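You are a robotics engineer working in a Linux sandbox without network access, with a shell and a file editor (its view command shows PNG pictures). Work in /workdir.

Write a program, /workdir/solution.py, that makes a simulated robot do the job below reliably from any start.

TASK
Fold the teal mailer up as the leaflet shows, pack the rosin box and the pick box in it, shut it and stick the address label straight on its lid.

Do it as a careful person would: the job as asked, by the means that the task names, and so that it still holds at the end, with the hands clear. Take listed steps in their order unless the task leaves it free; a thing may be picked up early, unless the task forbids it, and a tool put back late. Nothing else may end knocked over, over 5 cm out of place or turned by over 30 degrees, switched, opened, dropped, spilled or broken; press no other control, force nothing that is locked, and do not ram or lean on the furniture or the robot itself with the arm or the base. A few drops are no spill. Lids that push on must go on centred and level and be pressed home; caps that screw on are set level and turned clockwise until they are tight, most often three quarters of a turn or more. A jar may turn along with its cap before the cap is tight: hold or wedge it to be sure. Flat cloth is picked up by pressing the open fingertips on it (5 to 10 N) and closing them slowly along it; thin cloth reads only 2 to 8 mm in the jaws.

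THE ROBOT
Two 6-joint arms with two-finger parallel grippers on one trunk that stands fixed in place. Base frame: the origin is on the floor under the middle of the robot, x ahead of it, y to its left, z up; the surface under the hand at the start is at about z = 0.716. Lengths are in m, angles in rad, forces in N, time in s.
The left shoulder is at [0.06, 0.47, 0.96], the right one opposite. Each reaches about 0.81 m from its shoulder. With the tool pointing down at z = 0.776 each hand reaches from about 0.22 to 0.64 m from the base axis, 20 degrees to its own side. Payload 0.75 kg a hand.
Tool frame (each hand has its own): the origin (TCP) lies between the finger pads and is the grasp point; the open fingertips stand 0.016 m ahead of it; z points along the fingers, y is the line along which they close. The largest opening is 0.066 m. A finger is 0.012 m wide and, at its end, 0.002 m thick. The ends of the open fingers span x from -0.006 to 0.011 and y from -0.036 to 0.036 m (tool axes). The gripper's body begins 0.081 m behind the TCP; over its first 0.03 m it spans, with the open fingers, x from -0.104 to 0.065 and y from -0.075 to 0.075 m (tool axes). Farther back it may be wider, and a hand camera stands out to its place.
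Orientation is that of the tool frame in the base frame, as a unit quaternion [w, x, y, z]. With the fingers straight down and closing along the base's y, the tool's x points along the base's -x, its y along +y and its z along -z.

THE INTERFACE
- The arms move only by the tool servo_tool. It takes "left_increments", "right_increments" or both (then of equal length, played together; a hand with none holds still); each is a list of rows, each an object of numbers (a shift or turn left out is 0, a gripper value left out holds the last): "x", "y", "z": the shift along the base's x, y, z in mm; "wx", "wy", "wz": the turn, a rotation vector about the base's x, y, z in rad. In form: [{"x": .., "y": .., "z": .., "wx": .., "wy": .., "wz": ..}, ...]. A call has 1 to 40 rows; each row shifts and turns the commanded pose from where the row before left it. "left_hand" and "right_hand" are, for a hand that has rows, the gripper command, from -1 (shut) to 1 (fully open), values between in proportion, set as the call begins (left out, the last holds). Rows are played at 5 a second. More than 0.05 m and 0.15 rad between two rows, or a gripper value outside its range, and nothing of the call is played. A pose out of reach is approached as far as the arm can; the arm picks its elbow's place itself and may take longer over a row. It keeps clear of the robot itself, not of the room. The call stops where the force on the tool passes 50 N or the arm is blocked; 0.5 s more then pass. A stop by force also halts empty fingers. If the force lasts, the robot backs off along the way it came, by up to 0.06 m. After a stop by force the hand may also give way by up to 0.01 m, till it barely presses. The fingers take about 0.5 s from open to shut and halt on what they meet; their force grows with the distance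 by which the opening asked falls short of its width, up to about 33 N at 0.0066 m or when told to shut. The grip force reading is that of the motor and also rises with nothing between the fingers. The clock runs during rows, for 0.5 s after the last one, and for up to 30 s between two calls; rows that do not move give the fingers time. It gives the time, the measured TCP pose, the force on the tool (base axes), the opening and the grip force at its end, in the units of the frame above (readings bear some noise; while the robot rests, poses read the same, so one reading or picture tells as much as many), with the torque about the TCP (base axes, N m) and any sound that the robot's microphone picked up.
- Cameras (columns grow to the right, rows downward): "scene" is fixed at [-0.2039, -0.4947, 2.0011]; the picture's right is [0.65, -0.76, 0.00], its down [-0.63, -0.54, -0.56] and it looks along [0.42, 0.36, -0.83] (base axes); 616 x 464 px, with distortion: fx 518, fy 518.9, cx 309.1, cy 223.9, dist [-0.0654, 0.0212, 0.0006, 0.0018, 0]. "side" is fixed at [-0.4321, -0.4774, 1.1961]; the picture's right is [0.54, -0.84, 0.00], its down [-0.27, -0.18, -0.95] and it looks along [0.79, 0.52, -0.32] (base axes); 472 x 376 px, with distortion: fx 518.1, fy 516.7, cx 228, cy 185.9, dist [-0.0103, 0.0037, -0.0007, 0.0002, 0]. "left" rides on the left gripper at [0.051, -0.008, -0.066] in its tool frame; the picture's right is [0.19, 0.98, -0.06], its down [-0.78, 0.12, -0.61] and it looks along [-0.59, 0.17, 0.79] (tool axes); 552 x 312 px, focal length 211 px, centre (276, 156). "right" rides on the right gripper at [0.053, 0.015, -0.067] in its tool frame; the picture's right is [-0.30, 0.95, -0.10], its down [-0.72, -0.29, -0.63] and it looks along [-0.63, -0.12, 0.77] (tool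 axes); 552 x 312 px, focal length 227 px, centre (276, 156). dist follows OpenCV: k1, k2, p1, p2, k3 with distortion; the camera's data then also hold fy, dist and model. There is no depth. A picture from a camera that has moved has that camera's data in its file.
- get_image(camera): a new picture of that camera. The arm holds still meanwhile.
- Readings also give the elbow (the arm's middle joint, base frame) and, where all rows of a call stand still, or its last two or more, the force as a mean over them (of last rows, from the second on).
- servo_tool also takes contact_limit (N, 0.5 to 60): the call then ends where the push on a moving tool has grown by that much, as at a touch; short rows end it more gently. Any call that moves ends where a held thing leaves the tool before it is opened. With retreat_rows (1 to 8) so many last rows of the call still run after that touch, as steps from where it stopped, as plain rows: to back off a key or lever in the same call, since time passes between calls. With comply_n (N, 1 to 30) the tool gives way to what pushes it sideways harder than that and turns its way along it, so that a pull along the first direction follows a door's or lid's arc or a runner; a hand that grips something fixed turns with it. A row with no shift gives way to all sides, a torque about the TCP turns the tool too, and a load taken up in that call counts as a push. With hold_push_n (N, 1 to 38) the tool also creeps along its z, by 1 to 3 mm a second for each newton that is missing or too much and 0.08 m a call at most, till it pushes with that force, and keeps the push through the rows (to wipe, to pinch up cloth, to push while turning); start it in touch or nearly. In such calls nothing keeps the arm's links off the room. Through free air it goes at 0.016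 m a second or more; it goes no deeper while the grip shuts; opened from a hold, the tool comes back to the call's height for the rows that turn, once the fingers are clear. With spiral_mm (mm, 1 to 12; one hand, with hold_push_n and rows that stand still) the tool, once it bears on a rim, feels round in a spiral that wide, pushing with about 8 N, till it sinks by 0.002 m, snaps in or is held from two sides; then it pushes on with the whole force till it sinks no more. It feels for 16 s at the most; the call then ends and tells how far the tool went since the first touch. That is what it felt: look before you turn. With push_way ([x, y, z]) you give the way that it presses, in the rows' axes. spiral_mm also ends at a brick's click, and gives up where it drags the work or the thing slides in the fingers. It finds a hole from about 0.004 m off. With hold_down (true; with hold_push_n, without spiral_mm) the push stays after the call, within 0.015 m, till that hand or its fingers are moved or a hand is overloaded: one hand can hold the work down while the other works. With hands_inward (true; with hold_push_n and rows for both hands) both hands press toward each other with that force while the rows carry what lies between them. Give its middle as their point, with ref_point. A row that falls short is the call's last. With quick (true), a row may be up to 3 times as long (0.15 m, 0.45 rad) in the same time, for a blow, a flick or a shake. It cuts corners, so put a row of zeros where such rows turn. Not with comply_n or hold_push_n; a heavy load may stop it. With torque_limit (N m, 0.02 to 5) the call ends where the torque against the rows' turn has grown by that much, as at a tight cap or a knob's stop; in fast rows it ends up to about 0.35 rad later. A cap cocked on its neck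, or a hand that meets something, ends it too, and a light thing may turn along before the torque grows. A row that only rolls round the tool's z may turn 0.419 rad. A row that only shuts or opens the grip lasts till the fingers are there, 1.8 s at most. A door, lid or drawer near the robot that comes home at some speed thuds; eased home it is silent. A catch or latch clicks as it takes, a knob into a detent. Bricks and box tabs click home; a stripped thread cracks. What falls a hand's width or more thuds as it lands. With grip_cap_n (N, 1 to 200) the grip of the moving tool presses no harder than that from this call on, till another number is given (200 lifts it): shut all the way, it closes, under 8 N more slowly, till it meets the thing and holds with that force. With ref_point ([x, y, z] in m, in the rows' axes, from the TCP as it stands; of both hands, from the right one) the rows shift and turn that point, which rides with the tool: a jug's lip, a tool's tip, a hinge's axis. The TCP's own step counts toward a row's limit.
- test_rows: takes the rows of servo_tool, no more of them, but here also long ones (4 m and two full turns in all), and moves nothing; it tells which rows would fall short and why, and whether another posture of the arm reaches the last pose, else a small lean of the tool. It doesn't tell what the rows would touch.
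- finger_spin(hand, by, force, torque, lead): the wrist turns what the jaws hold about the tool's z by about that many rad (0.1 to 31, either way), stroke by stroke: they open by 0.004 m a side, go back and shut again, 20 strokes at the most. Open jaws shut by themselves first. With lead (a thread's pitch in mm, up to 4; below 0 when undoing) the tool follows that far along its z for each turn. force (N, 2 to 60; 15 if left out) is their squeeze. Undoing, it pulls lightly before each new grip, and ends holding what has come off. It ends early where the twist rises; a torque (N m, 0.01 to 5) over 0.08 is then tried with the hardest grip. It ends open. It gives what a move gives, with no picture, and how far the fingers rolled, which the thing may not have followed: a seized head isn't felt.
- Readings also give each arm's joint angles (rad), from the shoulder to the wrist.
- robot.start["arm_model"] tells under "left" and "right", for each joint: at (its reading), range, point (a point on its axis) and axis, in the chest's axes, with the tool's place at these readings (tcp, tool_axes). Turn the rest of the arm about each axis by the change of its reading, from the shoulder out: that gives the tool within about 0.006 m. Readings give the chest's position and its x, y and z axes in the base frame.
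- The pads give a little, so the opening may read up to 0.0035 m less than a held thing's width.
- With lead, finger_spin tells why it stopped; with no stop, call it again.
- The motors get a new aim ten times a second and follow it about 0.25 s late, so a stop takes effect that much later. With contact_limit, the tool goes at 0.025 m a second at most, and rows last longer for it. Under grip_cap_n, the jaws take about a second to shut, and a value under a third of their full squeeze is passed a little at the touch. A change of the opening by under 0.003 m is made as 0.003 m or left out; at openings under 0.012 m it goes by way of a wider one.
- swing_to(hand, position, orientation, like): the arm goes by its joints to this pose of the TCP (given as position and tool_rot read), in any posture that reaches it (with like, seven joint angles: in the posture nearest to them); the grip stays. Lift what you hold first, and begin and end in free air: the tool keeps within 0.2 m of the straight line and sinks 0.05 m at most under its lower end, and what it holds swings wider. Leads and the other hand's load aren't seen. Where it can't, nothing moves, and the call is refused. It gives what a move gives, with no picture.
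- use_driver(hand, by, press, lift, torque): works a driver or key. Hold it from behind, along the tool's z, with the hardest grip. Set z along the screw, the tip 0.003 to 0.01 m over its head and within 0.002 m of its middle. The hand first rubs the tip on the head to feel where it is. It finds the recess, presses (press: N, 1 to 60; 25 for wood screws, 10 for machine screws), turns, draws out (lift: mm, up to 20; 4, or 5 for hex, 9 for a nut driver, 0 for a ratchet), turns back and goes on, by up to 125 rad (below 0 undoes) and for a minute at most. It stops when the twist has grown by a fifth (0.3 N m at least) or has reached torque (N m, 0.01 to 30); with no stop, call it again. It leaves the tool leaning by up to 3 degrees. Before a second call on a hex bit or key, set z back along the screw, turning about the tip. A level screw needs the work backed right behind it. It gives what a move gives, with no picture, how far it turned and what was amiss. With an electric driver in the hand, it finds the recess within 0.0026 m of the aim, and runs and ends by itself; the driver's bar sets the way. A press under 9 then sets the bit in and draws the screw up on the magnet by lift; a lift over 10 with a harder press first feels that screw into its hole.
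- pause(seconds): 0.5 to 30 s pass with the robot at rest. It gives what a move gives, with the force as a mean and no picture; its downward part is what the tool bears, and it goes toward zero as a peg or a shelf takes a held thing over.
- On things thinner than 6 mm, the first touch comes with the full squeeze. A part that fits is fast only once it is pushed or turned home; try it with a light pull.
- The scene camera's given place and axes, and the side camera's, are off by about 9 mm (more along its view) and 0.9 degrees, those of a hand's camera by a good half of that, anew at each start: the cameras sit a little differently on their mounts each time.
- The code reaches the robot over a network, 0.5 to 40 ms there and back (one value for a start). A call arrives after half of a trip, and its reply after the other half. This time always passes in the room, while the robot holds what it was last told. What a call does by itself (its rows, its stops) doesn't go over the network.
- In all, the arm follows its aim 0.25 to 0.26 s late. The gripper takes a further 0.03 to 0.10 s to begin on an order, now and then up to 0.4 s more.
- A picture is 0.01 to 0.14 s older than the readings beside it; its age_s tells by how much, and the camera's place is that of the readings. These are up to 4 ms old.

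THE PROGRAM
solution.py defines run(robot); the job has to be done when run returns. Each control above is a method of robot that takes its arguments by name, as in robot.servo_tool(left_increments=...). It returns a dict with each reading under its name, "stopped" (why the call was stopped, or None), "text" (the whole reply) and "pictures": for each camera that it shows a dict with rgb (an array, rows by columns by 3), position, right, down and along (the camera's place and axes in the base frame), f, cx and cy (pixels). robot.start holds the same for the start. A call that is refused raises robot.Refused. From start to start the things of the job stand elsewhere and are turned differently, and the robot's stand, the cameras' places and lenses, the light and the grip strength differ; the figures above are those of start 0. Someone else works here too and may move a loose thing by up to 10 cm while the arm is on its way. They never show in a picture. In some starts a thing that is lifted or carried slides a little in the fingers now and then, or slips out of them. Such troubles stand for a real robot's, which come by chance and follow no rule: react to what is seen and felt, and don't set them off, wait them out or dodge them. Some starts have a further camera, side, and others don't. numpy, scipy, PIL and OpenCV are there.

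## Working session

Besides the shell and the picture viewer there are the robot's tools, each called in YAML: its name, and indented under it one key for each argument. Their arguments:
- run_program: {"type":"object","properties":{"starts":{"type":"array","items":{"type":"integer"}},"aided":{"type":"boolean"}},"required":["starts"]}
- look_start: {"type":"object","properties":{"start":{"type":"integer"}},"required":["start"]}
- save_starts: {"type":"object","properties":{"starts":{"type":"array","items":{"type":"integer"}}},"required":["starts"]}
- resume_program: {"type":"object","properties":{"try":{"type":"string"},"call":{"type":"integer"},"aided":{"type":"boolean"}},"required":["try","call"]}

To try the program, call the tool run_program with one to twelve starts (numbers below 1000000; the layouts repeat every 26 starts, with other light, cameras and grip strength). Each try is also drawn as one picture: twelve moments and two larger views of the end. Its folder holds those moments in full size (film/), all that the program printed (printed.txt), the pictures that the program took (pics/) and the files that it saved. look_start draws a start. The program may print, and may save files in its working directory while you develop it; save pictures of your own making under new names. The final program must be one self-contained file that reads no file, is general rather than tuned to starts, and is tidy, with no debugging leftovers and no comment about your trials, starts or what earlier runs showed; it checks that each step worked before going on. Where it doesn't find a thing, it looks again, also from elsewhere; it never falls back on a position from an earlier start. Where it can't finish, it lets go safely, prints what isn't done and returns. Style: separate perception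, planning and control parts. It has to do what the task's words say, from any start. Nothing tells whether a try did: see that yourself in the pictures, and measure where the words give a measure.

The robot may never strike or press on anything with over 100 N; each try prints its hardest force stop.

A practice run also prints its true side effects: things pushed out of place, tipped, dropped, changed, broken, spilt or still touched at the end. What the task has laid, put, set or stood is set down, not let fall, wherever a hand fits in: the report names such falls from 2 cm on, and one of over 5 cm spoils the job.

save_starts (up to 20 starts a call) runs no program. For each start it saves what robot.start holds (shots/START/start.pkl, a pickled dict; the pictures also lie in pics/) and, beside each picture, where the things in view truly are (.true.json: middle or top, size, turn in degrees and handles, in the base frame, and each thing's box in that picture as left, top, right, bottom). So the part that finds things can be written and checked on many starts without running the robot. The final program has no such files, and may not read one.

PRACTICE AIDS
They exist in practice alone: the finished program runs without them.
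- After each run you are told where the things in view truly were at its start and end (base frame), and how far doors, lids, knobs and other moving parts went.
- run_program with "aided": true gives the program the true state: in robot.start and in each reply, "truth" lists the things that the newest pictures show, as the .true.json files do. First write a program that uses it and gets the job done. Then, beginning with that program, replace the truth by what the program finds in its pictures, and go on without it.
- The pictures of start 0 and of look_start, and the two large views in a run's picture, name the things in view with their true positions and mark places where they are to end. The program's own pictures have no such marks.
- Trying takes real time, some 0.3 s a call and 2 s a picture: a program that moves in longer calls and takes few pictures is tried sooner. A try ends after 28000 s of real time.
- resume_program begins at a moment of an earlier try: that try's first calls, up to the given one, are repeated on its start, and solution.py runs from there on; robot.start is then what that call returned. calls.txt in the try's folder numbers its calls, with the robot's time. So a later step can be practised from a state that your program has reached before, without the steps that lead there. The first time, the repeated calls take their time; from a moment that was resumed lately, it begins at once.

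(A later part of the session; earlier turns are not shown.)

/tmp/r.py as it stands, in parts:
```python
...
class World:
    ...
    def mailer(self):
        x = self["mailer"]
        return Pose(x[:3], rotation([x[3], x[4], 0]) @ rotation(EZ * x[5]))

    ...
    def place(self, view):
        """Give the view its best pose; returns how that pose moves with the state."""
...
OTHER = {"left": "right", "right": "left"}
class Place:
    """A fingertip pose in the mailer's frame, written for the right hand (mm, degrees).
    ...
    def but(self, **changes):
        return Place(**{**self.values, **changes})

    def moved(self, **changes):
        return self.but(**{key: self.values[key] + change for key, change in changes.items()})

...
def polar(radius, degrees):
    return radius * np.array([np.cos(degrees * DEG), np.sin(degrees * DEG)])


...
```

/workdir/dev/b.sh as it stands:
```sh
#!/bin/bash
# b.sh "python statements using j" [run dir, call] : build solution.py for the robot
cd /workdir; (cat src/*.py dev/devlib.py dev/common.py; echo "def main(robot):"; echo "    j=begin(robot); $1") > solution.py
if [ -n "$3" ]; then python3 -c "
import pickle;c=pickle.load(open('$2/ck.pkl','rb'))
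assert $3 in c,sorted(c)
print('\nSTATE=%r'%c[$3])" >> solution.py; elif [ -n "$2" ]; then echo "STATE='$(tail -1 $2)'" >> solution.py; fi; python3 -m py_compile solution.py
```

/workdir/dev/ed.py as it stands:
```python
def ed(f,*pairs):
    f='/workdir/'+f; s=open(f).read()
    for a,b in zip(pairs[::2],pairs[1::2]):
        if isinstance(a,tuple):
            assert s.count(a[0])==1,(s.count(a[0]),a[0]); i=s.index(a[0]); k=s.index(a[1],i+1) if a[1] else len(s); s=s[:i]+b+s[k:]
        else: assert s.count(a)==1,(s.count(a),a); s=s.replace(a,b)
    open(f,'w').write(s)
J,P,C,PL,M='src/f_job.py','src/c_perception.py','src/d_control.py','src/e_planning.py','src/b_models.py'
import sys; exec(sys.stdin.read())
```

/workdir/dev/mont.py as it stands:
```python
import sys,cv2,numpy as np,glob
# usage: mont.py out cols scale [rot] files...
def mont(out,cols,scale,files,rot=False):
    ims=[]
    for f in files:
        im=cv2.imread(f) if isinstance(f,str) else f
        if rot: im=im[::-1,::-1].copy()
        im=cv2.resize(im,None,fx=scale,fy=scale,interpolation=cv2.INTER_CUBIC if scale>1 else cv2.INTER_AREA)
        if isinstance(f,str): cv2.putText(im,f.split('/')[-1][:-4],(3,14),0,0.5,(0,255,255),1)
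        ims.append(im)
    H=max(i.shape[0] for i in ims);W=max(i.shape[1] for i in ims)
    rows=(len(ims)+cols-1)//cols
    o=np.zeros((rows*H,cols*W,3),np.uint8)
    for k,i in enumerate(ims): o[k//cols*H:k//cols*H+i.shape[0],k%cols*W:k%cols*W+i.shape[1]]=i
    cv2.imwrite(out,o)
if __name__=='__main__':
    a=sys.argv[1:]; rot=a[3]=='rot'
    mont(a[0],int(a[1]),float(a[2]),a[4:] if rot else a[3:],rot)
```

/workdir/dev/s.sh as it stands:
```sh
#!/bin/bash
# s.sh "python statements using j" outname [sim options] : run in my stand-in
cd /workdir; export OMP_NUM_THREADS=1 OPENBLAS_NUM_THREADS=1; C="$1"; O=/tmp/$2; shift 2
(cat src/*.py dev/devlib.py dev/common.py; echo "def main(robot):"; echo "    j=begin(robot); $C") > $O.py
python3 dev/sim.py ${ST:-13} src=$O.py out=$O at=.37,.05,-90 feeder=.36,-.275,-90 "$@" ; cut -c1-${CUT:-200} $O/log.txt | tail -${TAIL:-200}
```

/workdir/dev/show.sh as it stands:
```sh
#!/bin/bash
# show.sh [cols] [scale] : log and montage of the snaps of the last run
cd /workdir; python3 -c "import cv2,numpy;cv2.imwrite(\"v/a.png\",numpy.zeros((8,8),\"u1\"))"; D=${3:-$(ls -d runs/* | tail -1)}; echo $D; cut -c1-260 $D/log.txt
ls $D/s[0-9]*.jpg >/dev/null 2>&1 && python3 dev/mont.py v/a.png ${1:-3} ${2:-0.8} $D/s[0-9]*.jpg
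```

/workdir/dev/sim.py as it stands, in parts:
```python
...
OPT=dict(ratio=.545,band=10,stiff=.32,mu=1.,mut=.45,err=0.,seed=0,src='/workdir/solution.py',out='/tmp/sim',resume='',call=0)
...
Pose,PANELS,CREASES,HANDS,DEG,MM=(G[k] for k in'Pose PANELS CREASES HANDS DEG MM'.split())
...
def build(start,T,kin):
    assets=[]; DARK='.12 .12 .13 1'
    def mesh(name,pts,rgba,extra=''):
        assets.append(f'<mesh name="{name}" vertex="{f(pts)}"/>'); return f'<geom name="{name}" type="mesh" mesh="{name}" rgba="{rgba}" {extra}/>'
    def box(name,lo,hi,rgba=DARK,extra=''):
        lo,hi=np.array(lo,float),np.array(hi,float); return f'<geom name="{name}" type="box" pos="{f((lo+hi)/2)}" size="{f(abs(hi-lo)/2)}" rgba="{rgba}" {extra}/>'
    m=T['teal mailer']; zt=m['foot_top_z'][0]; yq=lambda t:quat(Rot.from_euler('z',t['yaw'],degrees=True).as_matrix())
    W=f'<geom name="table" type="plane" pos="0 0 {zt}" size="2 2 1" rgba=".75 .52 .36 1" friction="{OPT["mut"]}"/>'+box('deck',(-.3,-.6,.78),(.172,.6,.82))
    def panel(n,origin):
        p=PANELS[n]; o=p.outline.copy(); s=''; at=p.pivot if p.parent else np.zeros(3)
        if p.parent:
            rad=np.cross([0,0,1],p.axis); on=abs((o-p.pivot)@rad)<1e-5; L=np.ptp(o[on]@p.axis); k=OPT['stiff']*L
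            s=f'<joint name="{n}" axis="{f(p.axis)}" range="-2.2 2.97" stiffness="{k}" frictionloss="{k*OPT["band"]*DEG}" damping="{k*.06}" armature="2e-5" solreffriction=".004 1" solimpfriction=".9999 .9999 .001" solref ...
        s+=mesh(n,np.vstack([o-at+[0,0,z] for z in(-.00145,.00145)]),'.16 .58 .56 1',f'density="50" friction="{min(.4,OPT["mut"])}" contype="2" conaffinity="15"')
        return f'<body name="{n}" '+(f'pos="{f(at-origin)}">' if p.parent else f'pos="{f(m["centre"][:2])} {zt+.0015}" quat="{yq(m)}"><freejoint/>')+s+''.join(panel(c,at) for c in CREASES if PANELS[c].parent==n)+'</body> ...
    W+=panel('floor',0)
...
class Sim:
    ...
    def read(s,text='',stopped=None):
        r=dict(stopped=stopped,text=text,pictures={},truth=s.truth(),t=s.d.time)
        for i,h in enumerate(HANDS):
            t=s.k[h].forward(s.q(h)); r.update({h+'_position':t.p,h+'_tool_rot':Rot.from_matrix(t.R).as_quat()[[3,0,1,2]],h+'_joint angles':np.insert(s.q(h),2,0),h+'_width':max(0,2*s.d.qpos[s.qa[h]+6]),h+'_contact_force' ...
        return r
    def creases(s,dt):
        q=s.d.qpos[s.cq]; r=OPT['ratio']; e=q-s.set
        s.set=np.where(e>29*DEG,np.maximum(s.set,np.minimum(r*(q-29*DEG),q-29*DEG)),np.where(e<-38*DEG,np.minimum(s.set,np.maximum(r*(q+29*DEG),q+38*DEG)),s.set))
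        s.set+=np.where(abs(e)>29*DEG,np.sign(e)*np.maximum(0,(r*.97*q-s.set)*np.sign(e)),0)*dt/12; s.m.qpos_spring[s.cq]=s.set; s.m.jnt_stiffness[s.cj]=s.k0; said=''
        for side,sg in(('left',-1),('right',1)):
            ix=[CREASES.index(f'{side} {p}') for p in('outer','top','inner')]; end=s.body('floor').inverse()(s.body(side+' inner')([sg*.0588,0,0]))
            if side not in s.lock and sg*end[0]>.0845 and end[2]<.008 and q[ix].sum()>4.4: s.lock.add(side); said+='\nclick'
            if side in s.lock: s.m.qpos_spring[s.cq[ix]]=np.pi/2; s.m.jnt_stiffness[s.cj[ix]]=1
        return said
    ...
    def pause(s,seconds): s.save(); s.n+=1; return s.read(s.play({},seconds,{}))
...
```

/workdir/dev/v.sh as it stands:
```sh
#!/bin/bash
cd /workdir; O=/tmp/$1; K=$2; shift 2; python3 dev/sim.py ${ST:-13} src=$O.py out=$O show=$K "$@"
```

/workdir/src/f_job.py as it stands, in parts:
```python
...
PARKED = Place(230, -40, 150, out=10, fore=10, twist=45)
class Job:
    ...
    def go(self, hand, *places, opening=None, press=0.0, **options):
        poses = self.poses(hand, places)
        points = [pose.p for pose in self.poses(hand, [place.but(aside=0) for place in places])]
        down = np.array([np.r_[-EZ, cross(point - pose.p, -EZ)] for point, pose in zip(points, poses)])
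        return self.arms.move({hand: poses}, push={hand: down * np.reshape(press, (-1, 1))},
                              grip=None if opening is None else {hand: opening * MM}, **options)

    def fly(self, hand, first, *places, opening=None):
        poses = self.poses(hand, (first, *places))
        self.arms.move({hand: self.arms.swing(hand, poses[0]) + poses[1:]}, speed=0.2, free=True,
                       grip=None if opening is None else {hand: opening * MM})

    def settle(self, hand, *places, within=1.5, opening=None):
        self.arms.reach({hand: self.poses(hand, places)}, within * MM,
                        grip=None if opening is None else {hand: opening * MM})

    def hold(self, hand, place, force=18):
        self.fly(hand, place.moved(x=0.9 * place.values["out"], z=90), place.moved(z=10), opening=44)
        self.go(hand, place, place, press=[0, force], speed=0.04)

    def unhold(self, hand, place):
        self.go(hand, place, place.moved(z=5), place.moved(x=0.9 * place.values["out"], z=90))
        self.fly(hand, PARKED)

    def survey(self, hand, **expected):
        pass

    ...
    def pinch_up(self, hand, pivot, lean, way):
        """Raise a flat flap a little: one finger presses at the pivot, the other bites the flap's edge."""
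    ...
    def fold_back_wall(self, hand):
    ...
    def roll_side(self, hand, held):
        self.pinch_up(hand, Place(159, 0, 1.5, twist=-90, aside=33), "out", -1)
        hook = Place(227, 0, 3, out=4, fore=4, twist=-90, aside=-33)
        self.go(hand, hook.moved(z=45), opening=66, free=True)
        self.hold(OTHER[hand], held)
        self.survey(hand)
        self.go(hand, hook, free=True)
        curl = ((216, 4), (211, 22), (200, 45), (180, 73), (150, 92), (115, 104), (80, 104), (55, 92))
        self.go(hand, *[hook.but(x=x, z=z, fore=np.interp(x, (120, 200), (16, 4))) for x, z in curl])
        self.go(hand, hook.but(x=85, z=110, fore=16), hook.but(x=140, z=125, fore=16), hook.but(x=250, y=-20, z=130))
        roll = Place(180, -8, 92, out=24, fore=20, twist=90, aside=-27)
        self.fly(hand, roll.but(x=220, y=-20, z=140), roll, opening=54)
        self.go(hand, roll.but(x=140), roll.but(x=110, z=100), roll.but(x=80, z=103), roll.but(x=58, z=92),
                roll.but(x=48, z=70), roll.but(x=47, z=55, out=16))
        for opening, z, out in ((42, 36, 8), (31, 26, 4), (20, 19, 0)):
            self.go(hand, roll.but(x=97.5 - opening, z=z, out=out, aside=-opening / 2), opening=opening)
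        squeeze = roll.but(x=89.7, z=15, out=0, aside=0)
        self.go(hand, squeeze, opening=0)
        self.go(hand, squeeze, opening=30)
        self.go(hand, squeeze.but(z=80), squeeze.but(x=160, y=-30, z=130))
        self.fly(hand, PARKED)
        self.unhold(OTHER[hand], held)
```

```bash
cd /workdir
python3 dev/ed.py <<'E'
ed('dev/sim.py',"k=OPT['stiff']*L","k=OPT['stiff']*L*(2.3 if n.endswith('top') else 1)",'{k*OPT["band"]*DEG}','{.018*OPT["band"]*DEG}','{min(.4,OPT["mut"])}','{OPT["mut"]}','mut=.45','mut=.55')
ed(J,('        roll = Place(180',None),'''        top = Place(81, 0, 68, out=70)
        self.fly(hand, top.but(x=215, z=130), top.but(x=185, z=72), opening=40)
        self.go(hand, top.but(x=150, z=72), top.but(x=120, z=77), top.but(x=88, z=78), top.but(x=85, z=74), top, top,
                press=[0, 0, 0, 2, 8, 18], speed=0.08)
        other = OTHER[hand]
        tuck = Place(-48, -5, 85, out=30, fore=22, twist=90)
        self.go(other, held, held.moved(z=5), held.moved(x=30, z=95))
        self.fly(other, tuck.but(x=20, z=110), tuck, opening=0)
        self.go(other, tuck.but(z=55), tuck.but(x=-54, z=35), tuck.but(x=-68, z=20), tuck.but(x=-80, z=15))
        self.go(other, tuck.but(x=-85, z=14))
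        self.go(other, tuck.but(x=-89, z=13))
        self.go(other, tuck.but(x=-93, z=12))
        self.go(other, tuck.but(x=-80, z=15), tuck.but(x=-50, z=20), tuck.but(x=-20, z=45), tuck.but(x=20, z=110))
        self.fly(other, PARKED)
        self.go(hand, top, top.moved(z=20), top.moved(x=80, z=50))
        self.fly(hand, PARKED)
''')
E
dev/s.sh "j.roll_side('left',Place(128,-10,1.5,out=44))" r resume=/tmp/e call=77 | grep -v '|$'
```

```text
sim 258s real 6s calls 103 END front=82 back=82 lid=-4 LFE=90 LBE=90 LO=89 LT=90 LI=90 LW=12 RFE=54 RBE=88 RT=1 M368,48,727/-91
78 L -192,1,32 w66.0 | front=79 back=78 lid=-3 LFE=88 LBE=88 LT=2 LW=12 RFE=88 RBE=88 RT=2 M370,49,727/-90
80 L -193,-1,1 F0,-1,19 | back=76 lid=-2 M370,50,727/-90 {L:LT14}
81 L -193,-1,1 e-1,-1,2 F5,6,15 | front=78 {L:LT24 L:table20}
82 L -193,-1,0 F-5,-6,20 | lid=-1 M369,50,727/-90 {L:LT15 L:table18}
83 L -192,-1,0 F-3,-5,19 w61.0 | M370,50,727/-90 {L:LI8 L:LT15}
84 L -189,-1,13 e-5,-1,0 F-8,-6,24 w59.6 | LI=26 {L:LI7 L:LT21}
85 L -187,1,75 w66.0 | LI=5 M370,47,727/-90 {L:LT20}
88 R 127,-10,4 e-1,0,3 F3,-2,28 | M371,48,727/-90 {R:RO12}
89 L -194,0,6 | {R:RO12}
90 L -22,0,95 | LO=76 LT=20 LI=61 M370,48,727/-90 {L:LI4 R:RO13}
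91 L -217,-20,132 | LO=30 LT=2 LI=24 {L:LI1 R:RO18}
92 L -185,0,72 w40.0 | {R:RO13}
93 L -82,0,68 F-2,-1,25 | LFE=87 LBE=87 LO=79 LT=73 LI=37 {L:LI12 L:LT6 R:RO14}
94 R 158,-10,97 | LBE=88 LO=80 LT=76 LI=33 M369,47,727/-90 {L:LI12 L:LT6 R:RO12}
95 R -48,-5,84 w0.0 | front=79 back=78 lid=1 LBE=87 LT=78 LI=31 {L:LI10 L:LT6}
96 R -80,-5,15 F14,-5,5 | front=80 back=79 LFE=89 LBE=89 LO=89 LT=91 LI=83 M369,49,745/-90/tilt11 {L:LI11 L:LT10 R:LI4}
97 R -85,-5,13 F14,-7,5 | back=80 lid=-1 LI=89 LW=13 M369,50,746/-90/tilt12 click {!L.rail:LW2 L:LT11 R:LI1}
98 R -87,-5,12 e2,0,-1 F17,-8,6 | front=81 lid=-4 LI=90 LW=17 M369,50,747/-90/tilt12 {!L.rail:LW2 L:R.fp2 L:LT11 R:LI4}
99 R -88,-4,11 e5,1,-1 F22,-10,10 | lid=-9 LT=92 LI=89 LW=23 M369,51,749/-90/tilt14 {!L.rail:LW2 L:R.fp3 L:LT11 R:LI9}
100 R 20,-5,113 e0,0,3 | back=81 lid=-12 LW=27 RFE=54 M368,51,751/-90/tilt15 {!L.rail:LW2 !R.rail:RFE2 L:LT11 R:LI11}
101 R 230,-40,150 | lid=-15 LT=93 LW=30 M368,51,752/-91/tilt16 {!L.rail:LW2 L:LT10}
102 L -161,0,118 | front=82 lid=-4 LFE=90 LBE=90 LT=90 LI=90 LW=12 RT=1 M368,48,727/-91 {!L.rail:LW1 L:LT9}
103 L -230,-40,149 | back=82
```

```bash
cd /workdir; python3 dev/ed.py <<'E'
ed(J,('        top = Place(81','        other = OTHER'),'''        top = Place(70, 22, 66, out=72)
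        self.fly(hand, top.but(x=215, z=130), top.but(x=180, z=60), opening=14)
        self.go(hand, top.but(x=160, z=60), top.but(x=135, z=72), top.but(x=105, z=78), top.but(x=76, z=78), top.but(x=74, z=73),
                top, top, press=[0, 0, 0, 0, 2, 8, 18], speed=0.08)
''','out=30, fore=22','out=24, fore=21','tuck.but(x=-50, z=20), tuck.but(x=-20, z=45), tuck.but(x=20, z=110)','tuck.but(x=-50, z=30), tuck.but(x=-35, z=80), tuck.but(x=20, z=115)')
E
dev/s.sh "j.roll_side('left',Place(128,-10,1.5,out=44))" r resume=/tmp/e call=77 | grep -v '|$' | tail -13
dev/b.sh "j.roll_side('left',Place(128,-10,1.5,out=44)); snap('scene','side')" runs/026_start13 133
```

```text
90 L -22,0,95 | LO=76 LT=20 LI=61 M370,48,727/-90 {L:LI4 R:RO13}
91 L -217,-20,132 | LO=30 LT=2 LI=24 {L:LI1 R:RO18}
92 L -180,22,60 w14.0 | {R:RO13}
93 L -69,22,68 e1,0,2 F0,-1,26 | LFE=114 LBE=111 LO=95 LT=76 LI=27 {L:LI6 L:LT7 R:RO14}
94 R 158,-10,97 | back=77 LBE=113 LT=77 LI=22 {L:LI5 L:LT7 R:RO11}
95 R -48,-5,84 w0.0 | back=78 LBE=114 LT=79 LI=17 {L:LI5 L:LT7}
96 R -79,-2,16 e1,3,1 F17,-7,5 | back=77 LFE=92 LBE=92 LO=90 LT=87 LI=88 {L:LI5 L:LT14 R:LI7}
97 R -84,-4,12 e1,1,-2 F16,-7,4 | back=78 LFE=91 LBE=91 LT=90 LI=90 click {L:LT15 R:LI2}
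98 R -84,-3,9 e5,2,-4 F14,-6,4 | front=79 back=79 LFE=90 LBE=90 LI=91 {L:LT14 R:LI6}
99 R -85,-3,8 e8,2,-4 F25,-11,8 | front=80 LFE=89 LO=89 LT=91 LI=90 {L:LT12 R:LI6}
100 R 20,-5,118 e0,0,3 | front=81 back=80 LFE=91 LBE=91 LO=90 LI=89 {L:LT11 R:LI7}
101 R 230,-40,150 | back=81 LFE=90 LBE=90 LT=93 LI=88 {L:LT11}
102 L -150,22,116 | front=82 back=82 LT=90 LI=90 {L:LT10}
```

resume_program:
  try: "026_start13"
  call: 133
  aided: true

```text
start 13: the program ran to its end; ended at 351 s after 30 calls; force stops 0; side effects: none; picture: runs/028_start13/film.png
truly, at the start (base frame, m): teal mailer middle [0.331, 0.014, 0.727], turned -101.0 degrees; rosin box middle [0.228, 0.272, 0.736], turned -67.0 degrees; teal mailer inside top [0.335, 0.013, 0.729], turned -101.0 degrees; pick box middle [0.398, 0.339, 0.735], turned 32.0 degrees; address label middle [0.462, -0.254, 0.801], turned -101.0 degrees; teal mailer right outer wall middle [0.308, -0.109, 0.727], turned to -0.0 degrees (shut 90.0, open 0.0); teal mailer right wall top middle [0.301, -0.143, 0.727], turned to 0.0 degrees (shut 90.0, open 0.0); teal mailer right back ear middle [0.393, -0.113, 0.727], turned to 0.0 degrees (shut 90.0, open 0.0); teal mailer right inner wall middle [0.295, -0.177, 0.727], turned to 0.0 degrees (shut 90.0, open 0.0); teal mailer right front ear middle [0.227, -0.082, 0.727], turned to -0.0 degrees (shut 90.0, open 0.0); teal mailer back wall middle [0.415, -0.002, 0.727], turned to -0.0 degrees (shut 90.0, open 0.0); teal mailer right lid wing middle [0.478, -0.12, 0.727], turned to 0.0 degrees (shut 90.0, open 0.0); teal mailer front wall middle [0.247, 0.03, 0.727], turned to 0.0 degrees (shut 90.0, open 0.0); teal mailer lid middle [0.497, -0.017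, 0.727], turned to -0.0 degrees (shut 90.0, open 0.0); label feeder middle [0.502, -0.262, 0.763], turned -101.0 degrees; teal mailer left inner wall middle [0.366, 0.205, 0.727], turned to 0.0 degrees (shut 90.0, open 0.0)
truly, at the end (base frame, m): teal mailer middle [0.349, 0.069, 0.727], turned -124.0 degrees; rosin box middle [0.228, 0.272, 0.736], turned -67.0 degrees; teal mailer inside top [0.352, 0.067, 0.729], turned -124.0 degrees; pick box middle [0.398, 0.339, 0.735], turned 32.0 degrees; address label middle [0.462, -0.254, 0.801], turned -101.0 degrees; teal mailer left inner wall middle [0.413, 0.166, 0.81], turned to 32.7 degrees (shut 90.0, open 0.0); teal mailer right lid wing middle [0.364, -0.067, 0.837], turned to 1.0 degrees (shut 90.0, open 0.0); teal mailer left wall top middle [0.422, 0.179, 0.781], turned to 36.6 degrees (shut 90.0, open 0.0); teal mailer left front ear middle [0.371, 0.16, 0.758], turned to 94.2 degrees (shut 90.0, open 0.0); teal mailer left outer wall middle [0.411, 0.163, 0.752], turned to 52.3 degrees (shut 90.0, open 0.0); teal mailer right inner wall middle [0.242, -0.093, 0.728], turned to 0.5 degrees (shut 90.0, open 0.0); teal mailer left back ear middle [0.431, 0.12, 0.763], turned to 94.8 degrees (shut 90.0, open 0.0); teal mailer right back ear middle [0.334, -0.026, 0.763], turned to 94.3 degrees (shut 90.0, open 0.0); teal mailer right wall top middle [0.261, -0.064, 0.727], turned to 0.9 degrees (shut 90.0, open 0.0); teal mailer front wall middle [0.302, 0.1, 0.758], turned to 86.8 degrees (shut 90.0, open 0.0); teal mailer right outer wall middle [0.28, -0.035, 0.727], turned to 0.0 degrees (shut 90.0, open 0.0)
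truly, parts that move: teal mailer right outer wall turns from 90 (shut) to 0 (open) degrees: -0 at the start, -0 to -0 on the way, 0 at the end; teal mailer right wall top turns from 90 (shut) to 0 (open) degrees: 0 at the start, 0 to 1.1 on the way, 0.9 at the end; teal mailer right back ear turns from 90 (shut) to 0 (open) degrees: 0 at the start, 0 to 94.3 on the way, 94.3 at the end; teal mailer right inner wall turns from 90 (shut) to 0 (open) degrees: 0 at the start, 0 to 0.5 on the way, 0.5 at the end; teal mailer right front ear turns from 90 (shut) to 0 (open) degrees: -0 at the start, -0 to 94.9 on the way, 94.7 at the end; teal mailer back wall turns from 90 (shut) to 0 (open) degrees: -0 at the start, -0 to 79 on the way, 73 at the end; teal mailer right lid wing turns from 90 (shut) to 0 (open) degrees: 0 at the start, 0 to 1 on the way, 1 at the end; teal mailer front wall turns from 90 (shut) to 0 (open) degrees: 0 at the start, 0 to 87.4 on the way, 86.8 at the end
```

```bash
cd /workdir; dev/show.sh 2 0.9 | grep -v '|$' | tail -17
```

```text
142 L -185,0,75 w66.0 | LI=6 M382,34,727/-94
145 R 127,-10,5 e-1,0,4 F3,-4,35 | M383,35,727/-95
146 see left 66 0.87 est [385.   36.6 727.5] -94.8 dtip [-3.9 -5.9  0.2] front=87 back=79 lid=-2 LFE=94 LBE=95 LI=6 LW=35 RFE=95 RBE=94
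148 L -23,1,95 | lid=-1 LT=18 LI=65 LW=38 M384,35,727/-95
149 L -217,-20,131 | back=76 LT=6 LI=31
150 L -180,22,59 w14.2 | LO=33
151 L -70,26,71 e0,4,5 F-5,-6,40 | LFE=113 LBE=101 LO=91 LT=63 LI=43 LW=41
152 R 157,-10,96 | back=72 lid=-2 LFE=132 LBE=103 LO=92 LT=64 LI=38 LW=40
153 R -47,-5,83 w0.0 | back=73 LFE=134 LBE=104 LT=65 LI=36 LW=39
154 R -89,3,55 e-9,8,40 F30,-11,27 | LBE=101 LT=56 LI=52 M376,74,727/-118
155 R -94,3,55 e-9,8,41 F27,-11,26 | LFE=132 LBE=100 LT=55 LI=54 M373,79,727/-121
156 R -99,3,54 e-10,8,41 F24,-9,25 | LFE=131 LT=54 LI=55 M370,85,727/-125
157 R -103,4,54 e-10,9,42 F27,-9,25 | LFE=129 LBE=99 LT=53 LI=57 M368,90,727/-129
158 R 20,-5,115 | lid=-1 LFE=125 LBE=102 LT=64 LI=40 M361,71,727/-124
159 R 230,-41,149 | LT=65 LI=39
160 L -149,22,117 | LFE=94 LBE=95 LO=52 LT=37 LI=33 M349,69,727/-124
163 snap scene side | front=87 back=73? lid=-1? LFE=94 LBE=95 LO=52 LT=37 LI=33 LW=39? RFE=95? RBE=94 RT=1 RW=1 M349,69,727/-124
```

```bash
cd /workdir
python3 dev/ed.py <<'E'
ed(J,('    def fold_front_wall','    def fold_ears'),'''    def fold_back_wall(self, hand):
        holder = OTHER[hand]
        self.pinch_up(hand, Place(106, 51.3, 1.5, aside=-33), "fore", 1)
        hook = Place(107, 119, 0, out=5, aside=20)
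        self.fly(hand, hook.moved(z=40), opening=40)
        held = Place(45, -10, 1.5, out=42)
        self.hold(holder, held)
        self.survey(hand)
        self.settle(hand, hook.moved(z=15), hook.moved(z=2))
        path = [hook, hook.but(y=110.5)]
        for angle in np.linspace(15, 96, 9):
            fore = np.interp(angle, (15, 96), (0, 50))
            reach, height = polar(56.5, angle) - polar(np.interp(angle, (15, 50), (4, 8)), 85 + fore)
            path.append(hook.but(y=54 + reach, z=height, fore=fore))
        self.go(hand, *path, speed=0.08)
        self.go(hand, *path[:5:-1], path[6].moved(x=10, y=-12, z=30), path[6].moved(x=70, y=-30, z=70))
        self.go(holder, held, held.moved(z=10))
        held = Place(128, -25, 1.5, out=46)
        self.go(holder, held.moved(z=10), held, held, press=[0, 0, 18])

        def pushing(angle):
            reach, height = polar(76, angle) - polar(4, angle + 90)
            return Place(66, 54 + reach, height, out=np.interp(angle, (120, 160), (68, 50)))

        behind = pushing(45).but(y=155, z=40)
        self.fly(hand, behind.moved(x=120, y=-60, z=70), opening=0)
        self.survey(hand)
        self.go(hand, behind.moved(x=85, z=10), behind, free=True)
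        self.go(hand, *map(pushing, np.linspace(45, 163, 14)), pushing(163), press=[0] * 14 + [4])
        self.arms.robot.pause(seconds=5)
        self.go(hand, *map(pushing, np.linspace(150, 75, 7)), pushing(75).moved(y=35), pushing(75).moved(x=110, y=35, z=20))
        self.fly(hand, PARKED)
        self.unhold(holder, held)

    def fold_front_wall(self, hand):
        holder = OTHER[hand]
        self.pinch_up(hand, Place(99, -51.3, 1.5, aside=33), "fore", -1)
        hook = Place(50, -120, 60, out=15, fore=11, aside=-20)
        self.fly(hand, hook, opening=40)
        held = Place(70, 25, 1.5, out=55)
        self.hold(holder, held, opening=26)
        self.survey(hand)
        path = [hook.but(y=-122, z=1, out=8), hook.but(y=-113, z=1.5, out=8)]
        for angle in np.linspace(25, 160, 14):
            reach, height = polar(61, angle) - polar(13, max(angle, 60)) - polar(1.5, angle + 90)
            path.append(hook.but(y=-54 - reach, z=height, fore=np.interp(angle, (80, 150), (11, 30))))
        self.settle(hand, path[0].moved(z=20), path[0].moved(z=2))
        self.go(hand, *path, path[-1], press=[0] * 16 + [4], speed=0.1)
        self.arms.robot.pause(seconds=5)
        self.go(hand, *path[:8:-1], hook.but(y=-70, z=55), hook.but(y=-75, z=75), hook.but(x=100, y=-80, z=100), speed=0.15)
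        self.unhold(holder, held)

''','force=18):','force=18, opening=44):','place.moved(z=10), opening=44)','place.moved(z=10), opening=opening)')
E
dev/s.sh "j.fold_back_wall('right');j.fold_front_wall('right')" w | grep -v '|$'
```

```text
sim 86s real 4s calls 38 END front=2 LT=-1 LI=1 RFE=2 RT=1 M371,47,727/-90
1 L -230,-40,151 w66.0 R 231,-40,148 e1,0,-2 w66.0 | M370,50,727/-90
4 R 105,84,1 F-9,8,18 | RBE=1 RT=1 M370,50,728/-90/tilt1 {R:RO20}
5 R 105,85,1 F20,-21,21 w65.6 | M370,50,727/-90 {R:RO18 R:table17}
6 R 105,85,0 F-16,16,9 w66.0 | {R:RO13 R:table23}
7 R 105,84,0 F-14,13,9 w61.6 | {R:RBE9 R:RO13}
8 R 106,81,13 e0,4,0 F-12,12,11 w60.3 | back=24 lid=-1 RFE=2 RBE=8 RO=2 M370,50,730/-90/tilt2 {R:RBE7 R:RO23}
9 R 104,80,78 e-2,1,5 w66.0 | RT=2 M368,49,727/-90 {R:RO10}
12 L -44,-9,4 e1,1,3 F-3,-2,29 | front=1 M369,48,727/-90 {L:floor13}
13 R 108,98,2 F10,-11,5 | {L:floor13 R:RBE1}
14 R 107,41,36 | M368,48,727/-90 {L:floor13 R:RBE9}
15 R 177,41,102 | {L:floor13}
16 L -44,-11,12 | RT=1 M369,48,727/-90 {L:floor13}
17 L -128,-24,5 e0,1,3 F-2,-2,30 | LT=2 M368,48,727/-90 {L:LO13}
18 R 186,95,111 w0.0 | {L:LO13}
19 R 66,155,40 | {L:LO13}
20 R 70,-18,20 e4,-1,-7 | {L:LO13}
21 pause ['']
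22 R 176,113,95 e0,0,2 | {L:LO13}
23 R 230,-40,150 | {L:LO13}
24 L -170,-25,90 | M369,47,727/-90 {L:LO12}
28 R 100,-85,1 F1,-1,19 | {R:RO15}
29 R 100,-85,1 e1,-1,2 F-9,6,12 | front=2 {R:RO27 R:table17}
30 R 100,-85,0 F10,-6,20 | {R:RO16 R:table17}
31 R 100,-84,0 F8,-4,19 w61.0 | M368,47,727/-90 {R:RFE9 R:RO21}
32 R 100,-81,13 e1,-5,0 F11,-10,24 w59.7 | front=27 M369,47,727/-90 {R:RFE7 R:RO21}
33 R 98,-78,77 e-1,1,3 w66.0 | front=2 M370,48,727/-90 {R:RO19}
36 L -69,25,5 e1,0,4 F-2,-3,29 | LT=-1 LI=1 M371,47,727/-90 {!L.cam:LI6 L:floor9}
37 R 49,-102,7 | {!L.cam:LI6 L:floor9}
38 R 49,-102,7 e-1,-110,-21 | LIMIT out of reach right deck {!L.cam:LI6 L:floor9}
EXC Trouble('a move was cut short') fold_front_wall>go>_move>move
   self.go(hand, *path, path[-1], press=[0] * 16 + [4], speed=0.1)
```

```bash
cd /workdir; python3 dev/ed.py <<'E'
ed(J,'path = [hook, hook.but(y=110.5)]','path = [hook.but(z=-1.5), hook.but(y=106, z=-1.5)]','''        self.go(hand, *path, speed=0.08)
''','''        self.go(hand, *path, press=[6, 4] + [0] * 9, speed=0.08)
''','polar(56.5, angle)','polar(55, angle)',
"hook = Place(50, -120, 60, out=15, fore=11, aside=-20)","hook = Place(25, -120, 60, out=15, fore=5, aside=-24)",
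'''        self.fly(hand, hook, opening=40)
        held = Place(70, 25, 1.5, out=55)
        self.hold(holder, held, opening=26)''','''        self.fly(hand, hook, opening=48)
        held = Place(72, 27, 1.5, out=43)
        self.hold(holder, held, opening=20)''','hook.but(y=-122, z=1, out=8), hook.but(y=-113, z=1.5, out=8)','hook.but(y=-122, z=-1.5, out=5), hook.but(y=-110, z=-1.5, out=5)',
'np.interp(angle, (80, 150), (11, 30))','np.interp(angle, (30, 150), (5, 30))','press=[0] * 16 + [4]','press=[6, 4] + [0] * 14 + [4]','path[0].moved(z=20), path[0].moved(z=2)','path[0].moved(z=20), path[0].moved(z=3)')
E
dev/s.sh "j.fold_back_wall('right');j.fold_front_wall('right')" w | grep -v '|$' | grep -v '^[1-8] '
```

```text
sim 103s real 7s calls 42 END front=77 back=1 lid=-1 LFE=-33 LT=2 RFE=-33 RT=1 M371,48,728/-89/tilt1
9 R 104,80,78 e-2,1,5 w66.0 | RT=2 M368,49,727/-90 {R:RO10}
12 L -44,-9,4 e1,1,3 F-3,-2,29 | front=1 M369,48,727/-90 {L:floor13}
13 R 108,98,2 F10,-11,5 | {L:floor13 R:RBE1}
14 R 107,41,34 | {L:floor15 R:RBE18}
15 R 177,40,101 | RT=1 {L:floor13}
16 L -44,-11,12 | {L:floor13}
17 L -128,-24,5 e0,1,3 F-2,-2,30 | LT=2 M368,48,727/-90 {L:LO13}
18 R 186,95,111 w0.0 | {L:LO13}
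19 R 66,155,40 | {L:LO13}
20 R 70,-18,20 e4,-1,-7 | {L:LO13}
21 pause ['']
22 R 176,113,95 e0,0,2 | {L:LO13}
23 R 230,-40,150 | {L:LO13}
24 L -170,-25,90 | M369,47,727/-90 {L:LO12}
28 R 100,-85,1 F1,-1,19 | {R:RO15}
29 R 100,-85,1 e1,-1,2 F-9,6,12 | front=2 {R:RO27 R:table17}
30 R 100,-85,0 F10,-6,20 | {R:RO20 R:table17}
31 R 100,-84,0 F8,-4,19 w61.0 | M368,47,727/-90 {R:RFE9 R:RO21}
32 R 100,-81,13 e1,-5,0 F11,-10,24 w59.7 | front=27 M369,47,727/-90 {R:RFE7 R:RO21}
33 R 98,-78,77 e-1,1,3 w66.0 | front=2 M370,48,727/-90 {R:RO19}
36 L -71,27,4 e1,0,3 F-2,-2,28 | M371,47,727/-90 {L:floor12}
37 R 24,-98,4 | {L:floor12}
38 R 22,7,35 e-3,-4,5 F6,-5,14 | front=153 back=2 lid=-1 LFE=-35 RFE=-59 {L:floor14 L:front3 L:LFE5 R:front13 R:table12}
39 pause ['']
40 R 100,-56,103 | front=80 lid=-2 LFE=-33 RFE=-33 M371,47,727/-89 {L:floor15 L:front3 R:front8}
41 L -111,28,94 e0,1,2 | front=77 back=1 lid=-1 M371,48,728/-89/tilt1 {L:floor12}
```

```bash
cd /workdir; python3 dev/ed.py <<'E'
ed(J,('    def hold(self','    def survey'),'''    def hold(self, hand, place=HOLD, force=20, opening=60):
        self.fly(hand, place.moved(x=40, z=90), place.moved(z=10), opening=opening)
        self.go(hand, place, place, press=[0, force], speed=0.04)

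    def unhold(self, hand, place=HOLD):
        self.go(hand, place, place.moved(z=5), place.moved(x=40, z=90))
        self.fly(hand, PARKED)

''','twist=45)\n\n\nclass','twist=45)\nHOLD = Place(146, 0, 3, out=44)\n\n\nclass',
'''        held = Place(45, -10, 1.5, out=42)
        self.hold(holder, held)''','        self.hold(holder)',
('        self.go(holder, held, held.moved(z=10))','\n        def pushing'),'',
'''        self.fly(hand, PARKED)
        self.unhold(holder, held)
''','''        self.fly(hand, PARKED)
        self.unhold(holder)
''','''        held = Place(72, 27, 1.5, out=43)
        self.hold(holder, held, opening=20)''','        self.hold(holder)','self.unhold(holder, held)\n','self.unhold(holder)\n',
'''        held = Place(128, -10, 1.5, out=44, twist=10)
        self.hold(holder, held.but(twist=0))''','        self.hold(holder)','self.unhold(holder, held.but(twist=0))','self.unhold(holder)',
'out=5, aside=20)','out=5, fore=-8, aside=20)','(15, 96), (0, 50)','(15, 96), (-6, 50)')
E
dev/s.sh "j.fold_back_wall('right');j.fold_front_wall('right')" w | grep -v '|$' | grep -v '^[1-8] '
```

```text
sim 103s real 14s calls 40 END front=78 back=21 lid=-3 LFE=-38 LBE=3 LT=2 RFE=-38 RBE=9 RT=1 M373,49,745/-90/tilt19
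9 R 104,80,78 e-2,1,5 w66.0 | RT=2 M368,49,727/-90 {R:RO10}
12 L -146,0,4 F-1,-2,29 | LT=4 {L:LO16}
13 R 108,99,4 F18,-20,4 | {L:LO16}
14 R 109,47,43 e2,6,9 w40.4 | back=77 lid=-2 LFE=3 LBE=3 RBE=27 RT=1 M366,49,727/-91 {L:LO17 R:RBE5 R:table17}
15 R 177,39,101 w40.0 | back=21 lid=-3 RBE=9 M365,49,727/-91 {L:LO16 R:RBE9}
16 R 186,95,111 w0.0 | {L:LO15}
17 R 66,155,40 | back=20 {L:LO15 R:lid0 R:RW0}
18 R 70,-18,20 e4,-1,-6 | back=21 {L:LO15}
19 pause ['']
20 R 176,113,94 e0,0,2 | {L:LO13}
21 R 230,-40,150 | M365,48,727/-91 {L:LO13}
22 L -186,0,92 | LT=2 {L:LO14}
26 R 100,-85,1 F1,0,19 | front=1 {R:RO15}
27 R 100,-85,1 e1,-1,2 F-9,5,12 | front=2 {R:RO24 R:table17}
28 R 100,-85,0 F10,-5,20 | {R:RO16 R:table17}
29 R 100,-84,0 F8,-4,19 w61.1 | {R:RFE9 R:RO23}
30 R 100,-81,13 e1,-5,0 F11,-9,24 w59.8 | front=27 {R:RFE7 R:RO21}
31 R 98,-78,77 e-1,1,3 w66.0 | front=2 back=22 M367,49,727/-91 {R:RO19}
34 L -146,0,4 F-1,-2,29 | back=20 LT=4 {L:LO15}
35 R 24,-98,4 | {L:LO15}
36 R 22,10,32 e-3,-1,2 | front=157 back=19 LFE=-70 RFE=-70 M369,49,727/-90 {L:LO15 R:front7 R:table12}
37 pause ['']
38 R 100,-56,103 | front=81 back=20 lid=-4 LFE=-38 RFE=-39 {L:LO15 R:front4}
39 L -186,0,94 | front=78 back=21 lid=-3 LT=2 M373,49,745/-90/tilt19 {L:LO12}
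40 L -230,-40,150 | RFE=-38
```

```bash
cd /workdir; python3 dev/ed.py <<'E'
s=open('/workdir/dev/sim.py').read(); i=s.index('    def creases'); k=s.index('        for side,sg in')
ed('dev/sim.py',s[i:k],s[i:k].replace('29*DEG','q0').replace('38*DEG','(q0+9*DEG)').replace('e=q-s.set','e=q-s.set; q0=(10+19*.018/s.k0)*DEG'))
E
dev/v.sh w 14.6,14.9,14.12,14 eyes="[(6,0.01,.3),(1,5,3)]" zoom=2 aim=100,70,-10
```

```text
(no output)
```

View /workdir/v/a.png

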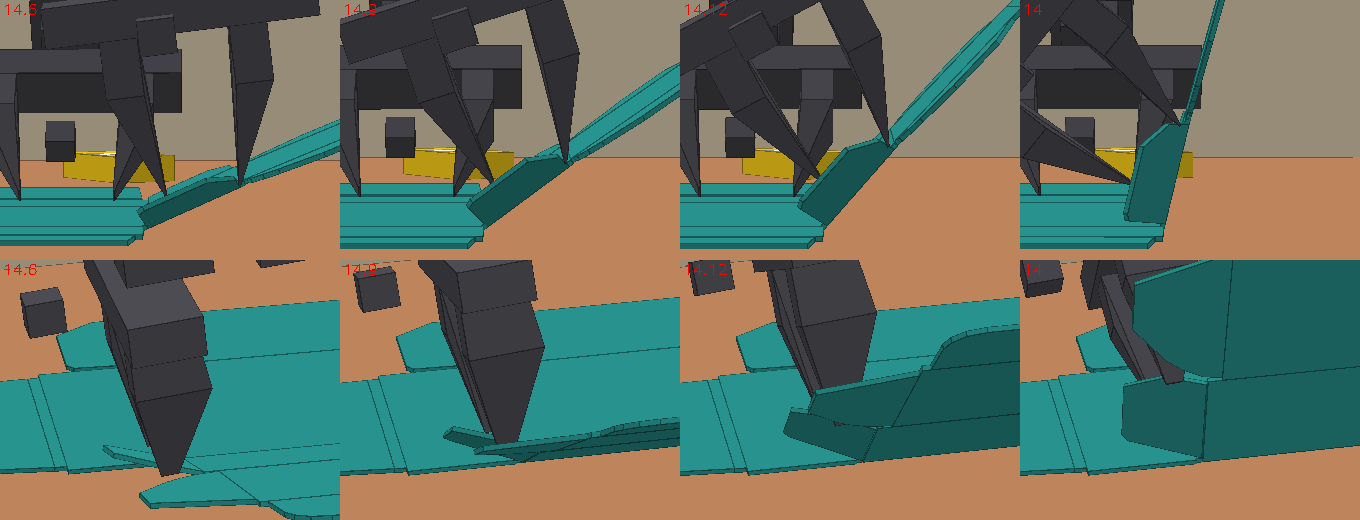

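```bash
cd /workdir; python3 dev/ed.py <<'E'
ed(J,('        for angle in np.linspace(15, 96','        self.go(hand, *path, press=[6, 4] + [0] * 9'),'''        for angle in np.linspace(15, 110, 9):
            fore = np.interp(angle, (25, 110), (-6, 48))
            reach, height = polar(54, angle) - polar(3, 85 + fore)
            path.append(hook.but(x=105, y=54 + reach, z=height, fore=fore))
''','*path[:5:-1], path[6].moved(x=10, y=-12, z=30), path[6].moved(x=70, y=-30, z=70))','''*[place.moved(z=7) for place in path[:6:-1]], path[7].moved(x=8, y=-8, z=30),
                path[7].moved(x=70, y=-20, z=70))''')
E
dev/s.sh "j.fold_back_wall('right');j.fold_front_wall('right')" w | grep -v '|$' | grep -v '^[1-8] \|^2[6-9]\|^3[0-5]'
dev/b.sh "j.fold_back_wall('left');j.fold_front_wall('left'); snap('scene','side')" runs/019_start13 43
```

```text
sim 103s real 14s calls 40 END front=82 back=82 lid=16 tuck=-2 LFE=-40 LBE=-43 LT=2 RFE=-40 RBE=-43 RT=2 RI=3 RW=6 M369,49,727/-90
9 R 104,80,78 e-2,1,5 w66.0 | back=1 lid=-2 RT=2 M368,49,727/-90 {R:RO10}
12 L -146,0,4 F-1,-2,29 | lid=-1 LT=4 {L:LO15}
13 R 108,99,4 F18,-20,4 | {L:LO13}
14 R 107,30,42 e2,6,9 w40.4 | back=94 lid=-2 LFE=2 LBE=1 RBE=36 M367,49,727/-90 {L:LO16 R:RBE5 R:table17}
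15 R 175,31,112 w40.0 | back=38 RBE=15 RT=1 {L:LO15 R:RBE5}
16 R 186,95,111 w0.0 | {L:LO15}
17 R 66,156,40 | back=46 LFE=3 LO=1 RO=-3 RW=7 M367,49,729/-90/tilt1 {L:LO15 R:RW3}
18 R 67,-16,25 e1,1,-1 | back=161 lid=29 tuck=-6 LBE=-81 RFE=1 RBE=-81 RT=2 RI=3 RW=4 M366,49,727/-91 {L:LO17 R:lid7 R:RW1}
19 pause ['']
20 R 176,113,95 e0,0,2 | back=82 lid=19 tuck=-2 LBE=-44 RBE=-44 RW=6 {L:LO15 R:lid2 R:RW0}
21 R 230,-40,150 | lid=17 M366,48,727/-91 {L:LO15}
22 L -186,0,92 | LT=2 {L:LO12}
36 R 23,10,32 e-2,-1,2 | front=158 LFE=-72 RFE=-72 RBE=-43 M369,49,727/-90 {L:LO15 R:front7 R:table12}
37 pause ['']
38 R 100,-56,103 | front=82 LFE=-40 RFE=-40 {L:LO15 R:front4}
39 L -186,0,94 | LT=2 {L:LO13}
```

```bash
cd /workdir; python3 dev/ed.py <<'E'
ed(J,('            reach, height = polar(76','\n        behind = '),'''            reach, height = polar(np.interp(angle, (45, 100), (76, 52)), angle) - polar(4, angle + 90)
            return Place(np.interp(angle, (100, 150), (66, 42)), 54 + reach, height, out=np.interp(angle, (110, 160), (68, 32)))
''')
E
dev/s.sh "j.fold_back_wall('right');j.fold_front_wall('right')" w | grep -v '|$' | grep  '^1[89]\|^2[01]\|END'
dev/b.sh "j.fold_back_wall('left');snap('scene');j.fold_front_wall('left'); snap('scene','side')" runs/019_start13 43
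```

```text
sim 104s real 13s calls 40 END front=82 back=79 lid=-40 tuck=-3 LFE=-39 LBE=-32 LT=2 RFE=-39 RBE=-3 RT=1 RW=32 M370,50,727/-90
18 R 41,39,58 e-1,33,39 F20,-3,32 | back=152 lid=-74 tuck=4 LFE=17 LBE=-61 LO=18 LT=3 RBE=-25 RO=-6 RT=2 RW=61 M368,54,755/-90/tilt18 {!R.bracket:tuck21 !R.rail:RW7 L:LO16 R:back23 R:lid2 R:RBE4 R:RW9
19 pause ['']
20 R 176,109,82 e0,0,2 | back=81 lid=-39 tuck=-3 LFE=9 LBE=-36 LT=4 RBE=-3 RW=32 M366,50,727/-91 {!R.bracket:tuck14 !R.rail:RW1 L:LO17 R:back16 R:lid0 R:RBE3 R:RW3}
21 R 230,-40,150 | {L:LO15}
```

resume_program:
  try: "019_start13"
  call: 43
  aided: true

```text
start 13: the program ran to its end; ended at 169 s after 45 calls; force stops 0; side effects: kit mailer right side is still touched; picture: runs/029_start13/film.png
truly, at the start (base frame, m): teal mailer middle [0.331, 0.014, 0.727], turned -101.0 degrees; rosin box middle [0.228, 0.272, 0.736], turned -67.0 degrees; teal mailer inside top [0.335, 0.013, 0.729], turned -101.0 degrees; pick box middle [0.398, 0.339, 0.735], turned 32.0 degrees; address label middle [0.462, -0.254, 0.801], turned -101.0 degrees; teal mailer right outer wall middle [0.308, -0.109, 0.727], turned to -0.0 degrees (shut 90.0, open 0.0); teal mailer right wall top middle [0.301, -0.143, 0.727], turned to 0.0 degrees (shut 90.0, open 0.0); teal mailer right back ear middle [0.393, -0.113, 0.727], turned to 0.0 degrees (shut 90.0, open 0.0); teal mailer right inner wall middle [0.295, -0.177, 0.727], turned to 0.0 degrees (shut 90.0, open 0.0); teal mailer right front ear middle [0.227, -0.082, 0.727], turned to -0.0 degrees (shut 90.0, open 0.0); teal mailer back wall middle [0.415, -0.002, 0.727], turned to -0.0 degrees (shut 90.0, open 0.0); teal mailer right lid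 wing middle [0.478, -0.12, 0.727], turned to 0.0 degrees (shut 90.0, open 0.0); teal mailer front wall middle [0.247, 0.03, 0.727], turned to 0.0 degrees (shut 90.0, open 0.0); teal mailer lid middle [0.497, -0.017, 0.727], turned to -0.0 degrees (shut 90.0, open 0.0); label feeder middle [0.502, -0.262, 0.763], turned -101.0 degrees; teal mailer left inner wall middle [0.366, 0.205, 0.727], turned to 0.0 degrees (shut 90.0, open 0.0)
truly, at the end (base frame, m): teal mailer middle [0.356, 0.043, 0.727], turned -85.0 degrees; rosin box middle [0.228, 0.272, 0.736], turned -67.0 degrees; teal mailer inside top [0.36, 0.044, 0.729], turned -85.0 degrees; pick box middle [0.398, 0.339, 0.735], turned 32.0 degrees; address label middle [0.462, -0.254, 0.801], turned -101.0 degrees; teal mailer right wall top middle [0.37, -0.116, 0.727], turned to 1.0 degrees (shut 90.0, open 0.0); teal mailer front wall middle [0.271, 0.036, 0.73], turned to 6.1 degrees (shut 90.0, open 0.0); teal mailer right outer wall middle [0.367, -0.081, 0.727], turned to -0.1 degrees (shut 90.0, open 0.0); teal mailer right inner wall middle [0.373, -0.15, 0.728], turned to 0.0 degrees (shut 90.0, open 0.0); teal mailer left front ear middle [0.262, 0.149, 0.731], turned to 1.2 degrees (shut 90.0, open 0.0); teal mailer right front ear middle [0.282, -0.077, 0.731], turned to 1.3 degrees (shut 90.0, open 0.0); teal mailer right back ear middle [0.448, -0.063, 0.736], turned to 0.1 degrees (shut 90.0, open 0.0); teal mailer left outer wall middle [0.345, 0.168, 0.727], turned to 0.0 degrees (shut 90.0, open 0.0); teal mailer left wall top middle [0.341, 0.202, 0.727], turned to 0.1 degrees (shut 90.0, open 0.0); teal mailer right lid wing middle [0.529, -0.047, 0.761], turned to 0.0 degrees (shut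 90.0, open 0.0); teal mailer back wall middle [0.439, 0.051, 0.737], turned to 17.8 degrees (shut 90.0, open 0.0)
truly, parts that move: teal mailer right outer wall turns from 90 (shut) to 0 (open) degrees: -0 at the start, -0.1 to -0 on the way, -0.1 at the end; teal mailer right wall top turns from 90 (shut) to 0 (open) degrees: 0 at the start, 0 to 1.2 on the way, 1 at the end; teal mailer right back ear turns from 90 (shut) to 0 (open) degrees: 0 at the start, 0 to 0.1 on the way, 0.1 at the end; teal mailer right inner wall turns from 90 (shut) to 0 (open) degrees: 0 at the start, 0 to 0 on the way, 0 at the end; teal mailer right front ear turns from 90 (shut) to 0 (open) degrees: -0 at the start, -0 to 1.4 on the way, 1.3 at the end; teal mailer back wall turns from 90 (shut) to 0 (open) degrees: -0 at the start, -0 to 61.1 on the way, 17.8 at the end; teal mailer right lid wing turns from 90 (shut) to 0 (open) degrees: 0 at the start, 0 to 0 on the way, 0 at the end; teal mailer front wall turns from 90 (shut) to 0 (open) degrees: 0 at the start, 0 to 25.3 on the way, 6.1 at the end
```

```bash
cd /workdir; dev/show.sh 3 0.7 | grep -v '|$'
```

```text
runs/029_start13
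44 L -105,84,32 w65.3 | M374,41,727/-92
45 see left 63 0.89 est [377.5  40.3 726.9] -91.8 dtip [-0.6  0.4  0.4] 
48 L -106,86,2 e0,2,2 F-8,-12,22 w64.4 | M375,41,727/-92
50 L -105,85,0 w61.7 | M376,41,727/-92
51 L -109,76,14 e-3,-1,1 F6,8,12 w60.4 | back=22 LBE=11 M371,43,727/-91
52 L -105,79,74 w66.0 | back=3 lid=-1 M369,44,730/-91/tilt3
55 R 146,2,5 e0,2,2 F2,-2,37 w60.4 | RT=1 M370,44,727/-91
56 see left 104 0.63 est [374.1  42.8 726.9] -91.5 dtip [3.5 4.3 0.7] back=4 lid=-1 RT=1
59 L -117,36,37 e-12,12,4 w40.9 | back=61 LBE=15 RFE=1 M351,47,727/-85
60 L -176,31,110 w39.9 | LBE=2
61 L -186,96,111 w0.0 | back=18
62 see left 161 0.67 est [371.8  43.5 727.1] -90.1 dtip [3.  8.4 1. ] back=18 LBE=2 RFE=1
63 L -66,156,40 | back=15 LW=-1
64 L -47,2,12 e-5,-4,-7 | back=17
65 pause []
68 R 186,0,94 w59.4 | M350,46,727/-85
70 snap scene | back=17? lid=-1? LBE=2 LW=-1? RFE=1 M350,46,727/-85
72 see left 43 0.61 est [353.5  44.7 726.9] -85.1 dtip [-3.5 28.2  0.7] back=17 LBE=2 RFE=1
77 L -101,-85,1 e-2,-1,1 F-3,-4,20 w61.1 | M348,45,727/-85
78 L -99,-81,13 e0,-4,0 F-9,-9,27 w60.1 | front=25 LFE=2 M350,44,727/-84
79 L -99,-77,74 w66.0 | front=6 back=18 LFE=1 M355,43,727/-85
82 R 146,1,5 e0,1,2 F4,-3,40 w60.1 | RT=1
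83 see left 55 0.59 est [357.1  43.7 726.9] -85.4 dtip [-1.1 -4.  -0.4] front=6 back=18 lid=-1 LFE=1 LBE=2 RFE=2
88 L -27,-93,4 e-2,-105,-26 | M356,43,727/-85 left hand out of reach, approached as far as the arm can: row 1 (row 1: the arm would meet the robot's body; short by 0.009 m and 
EXC Trouble('a move was cut short') fold_front_wall>go>_move>move
   self.go(hand, *path, path[-1], press=[6, 4] + [0] * 14 + [4], speed=0.1)
```

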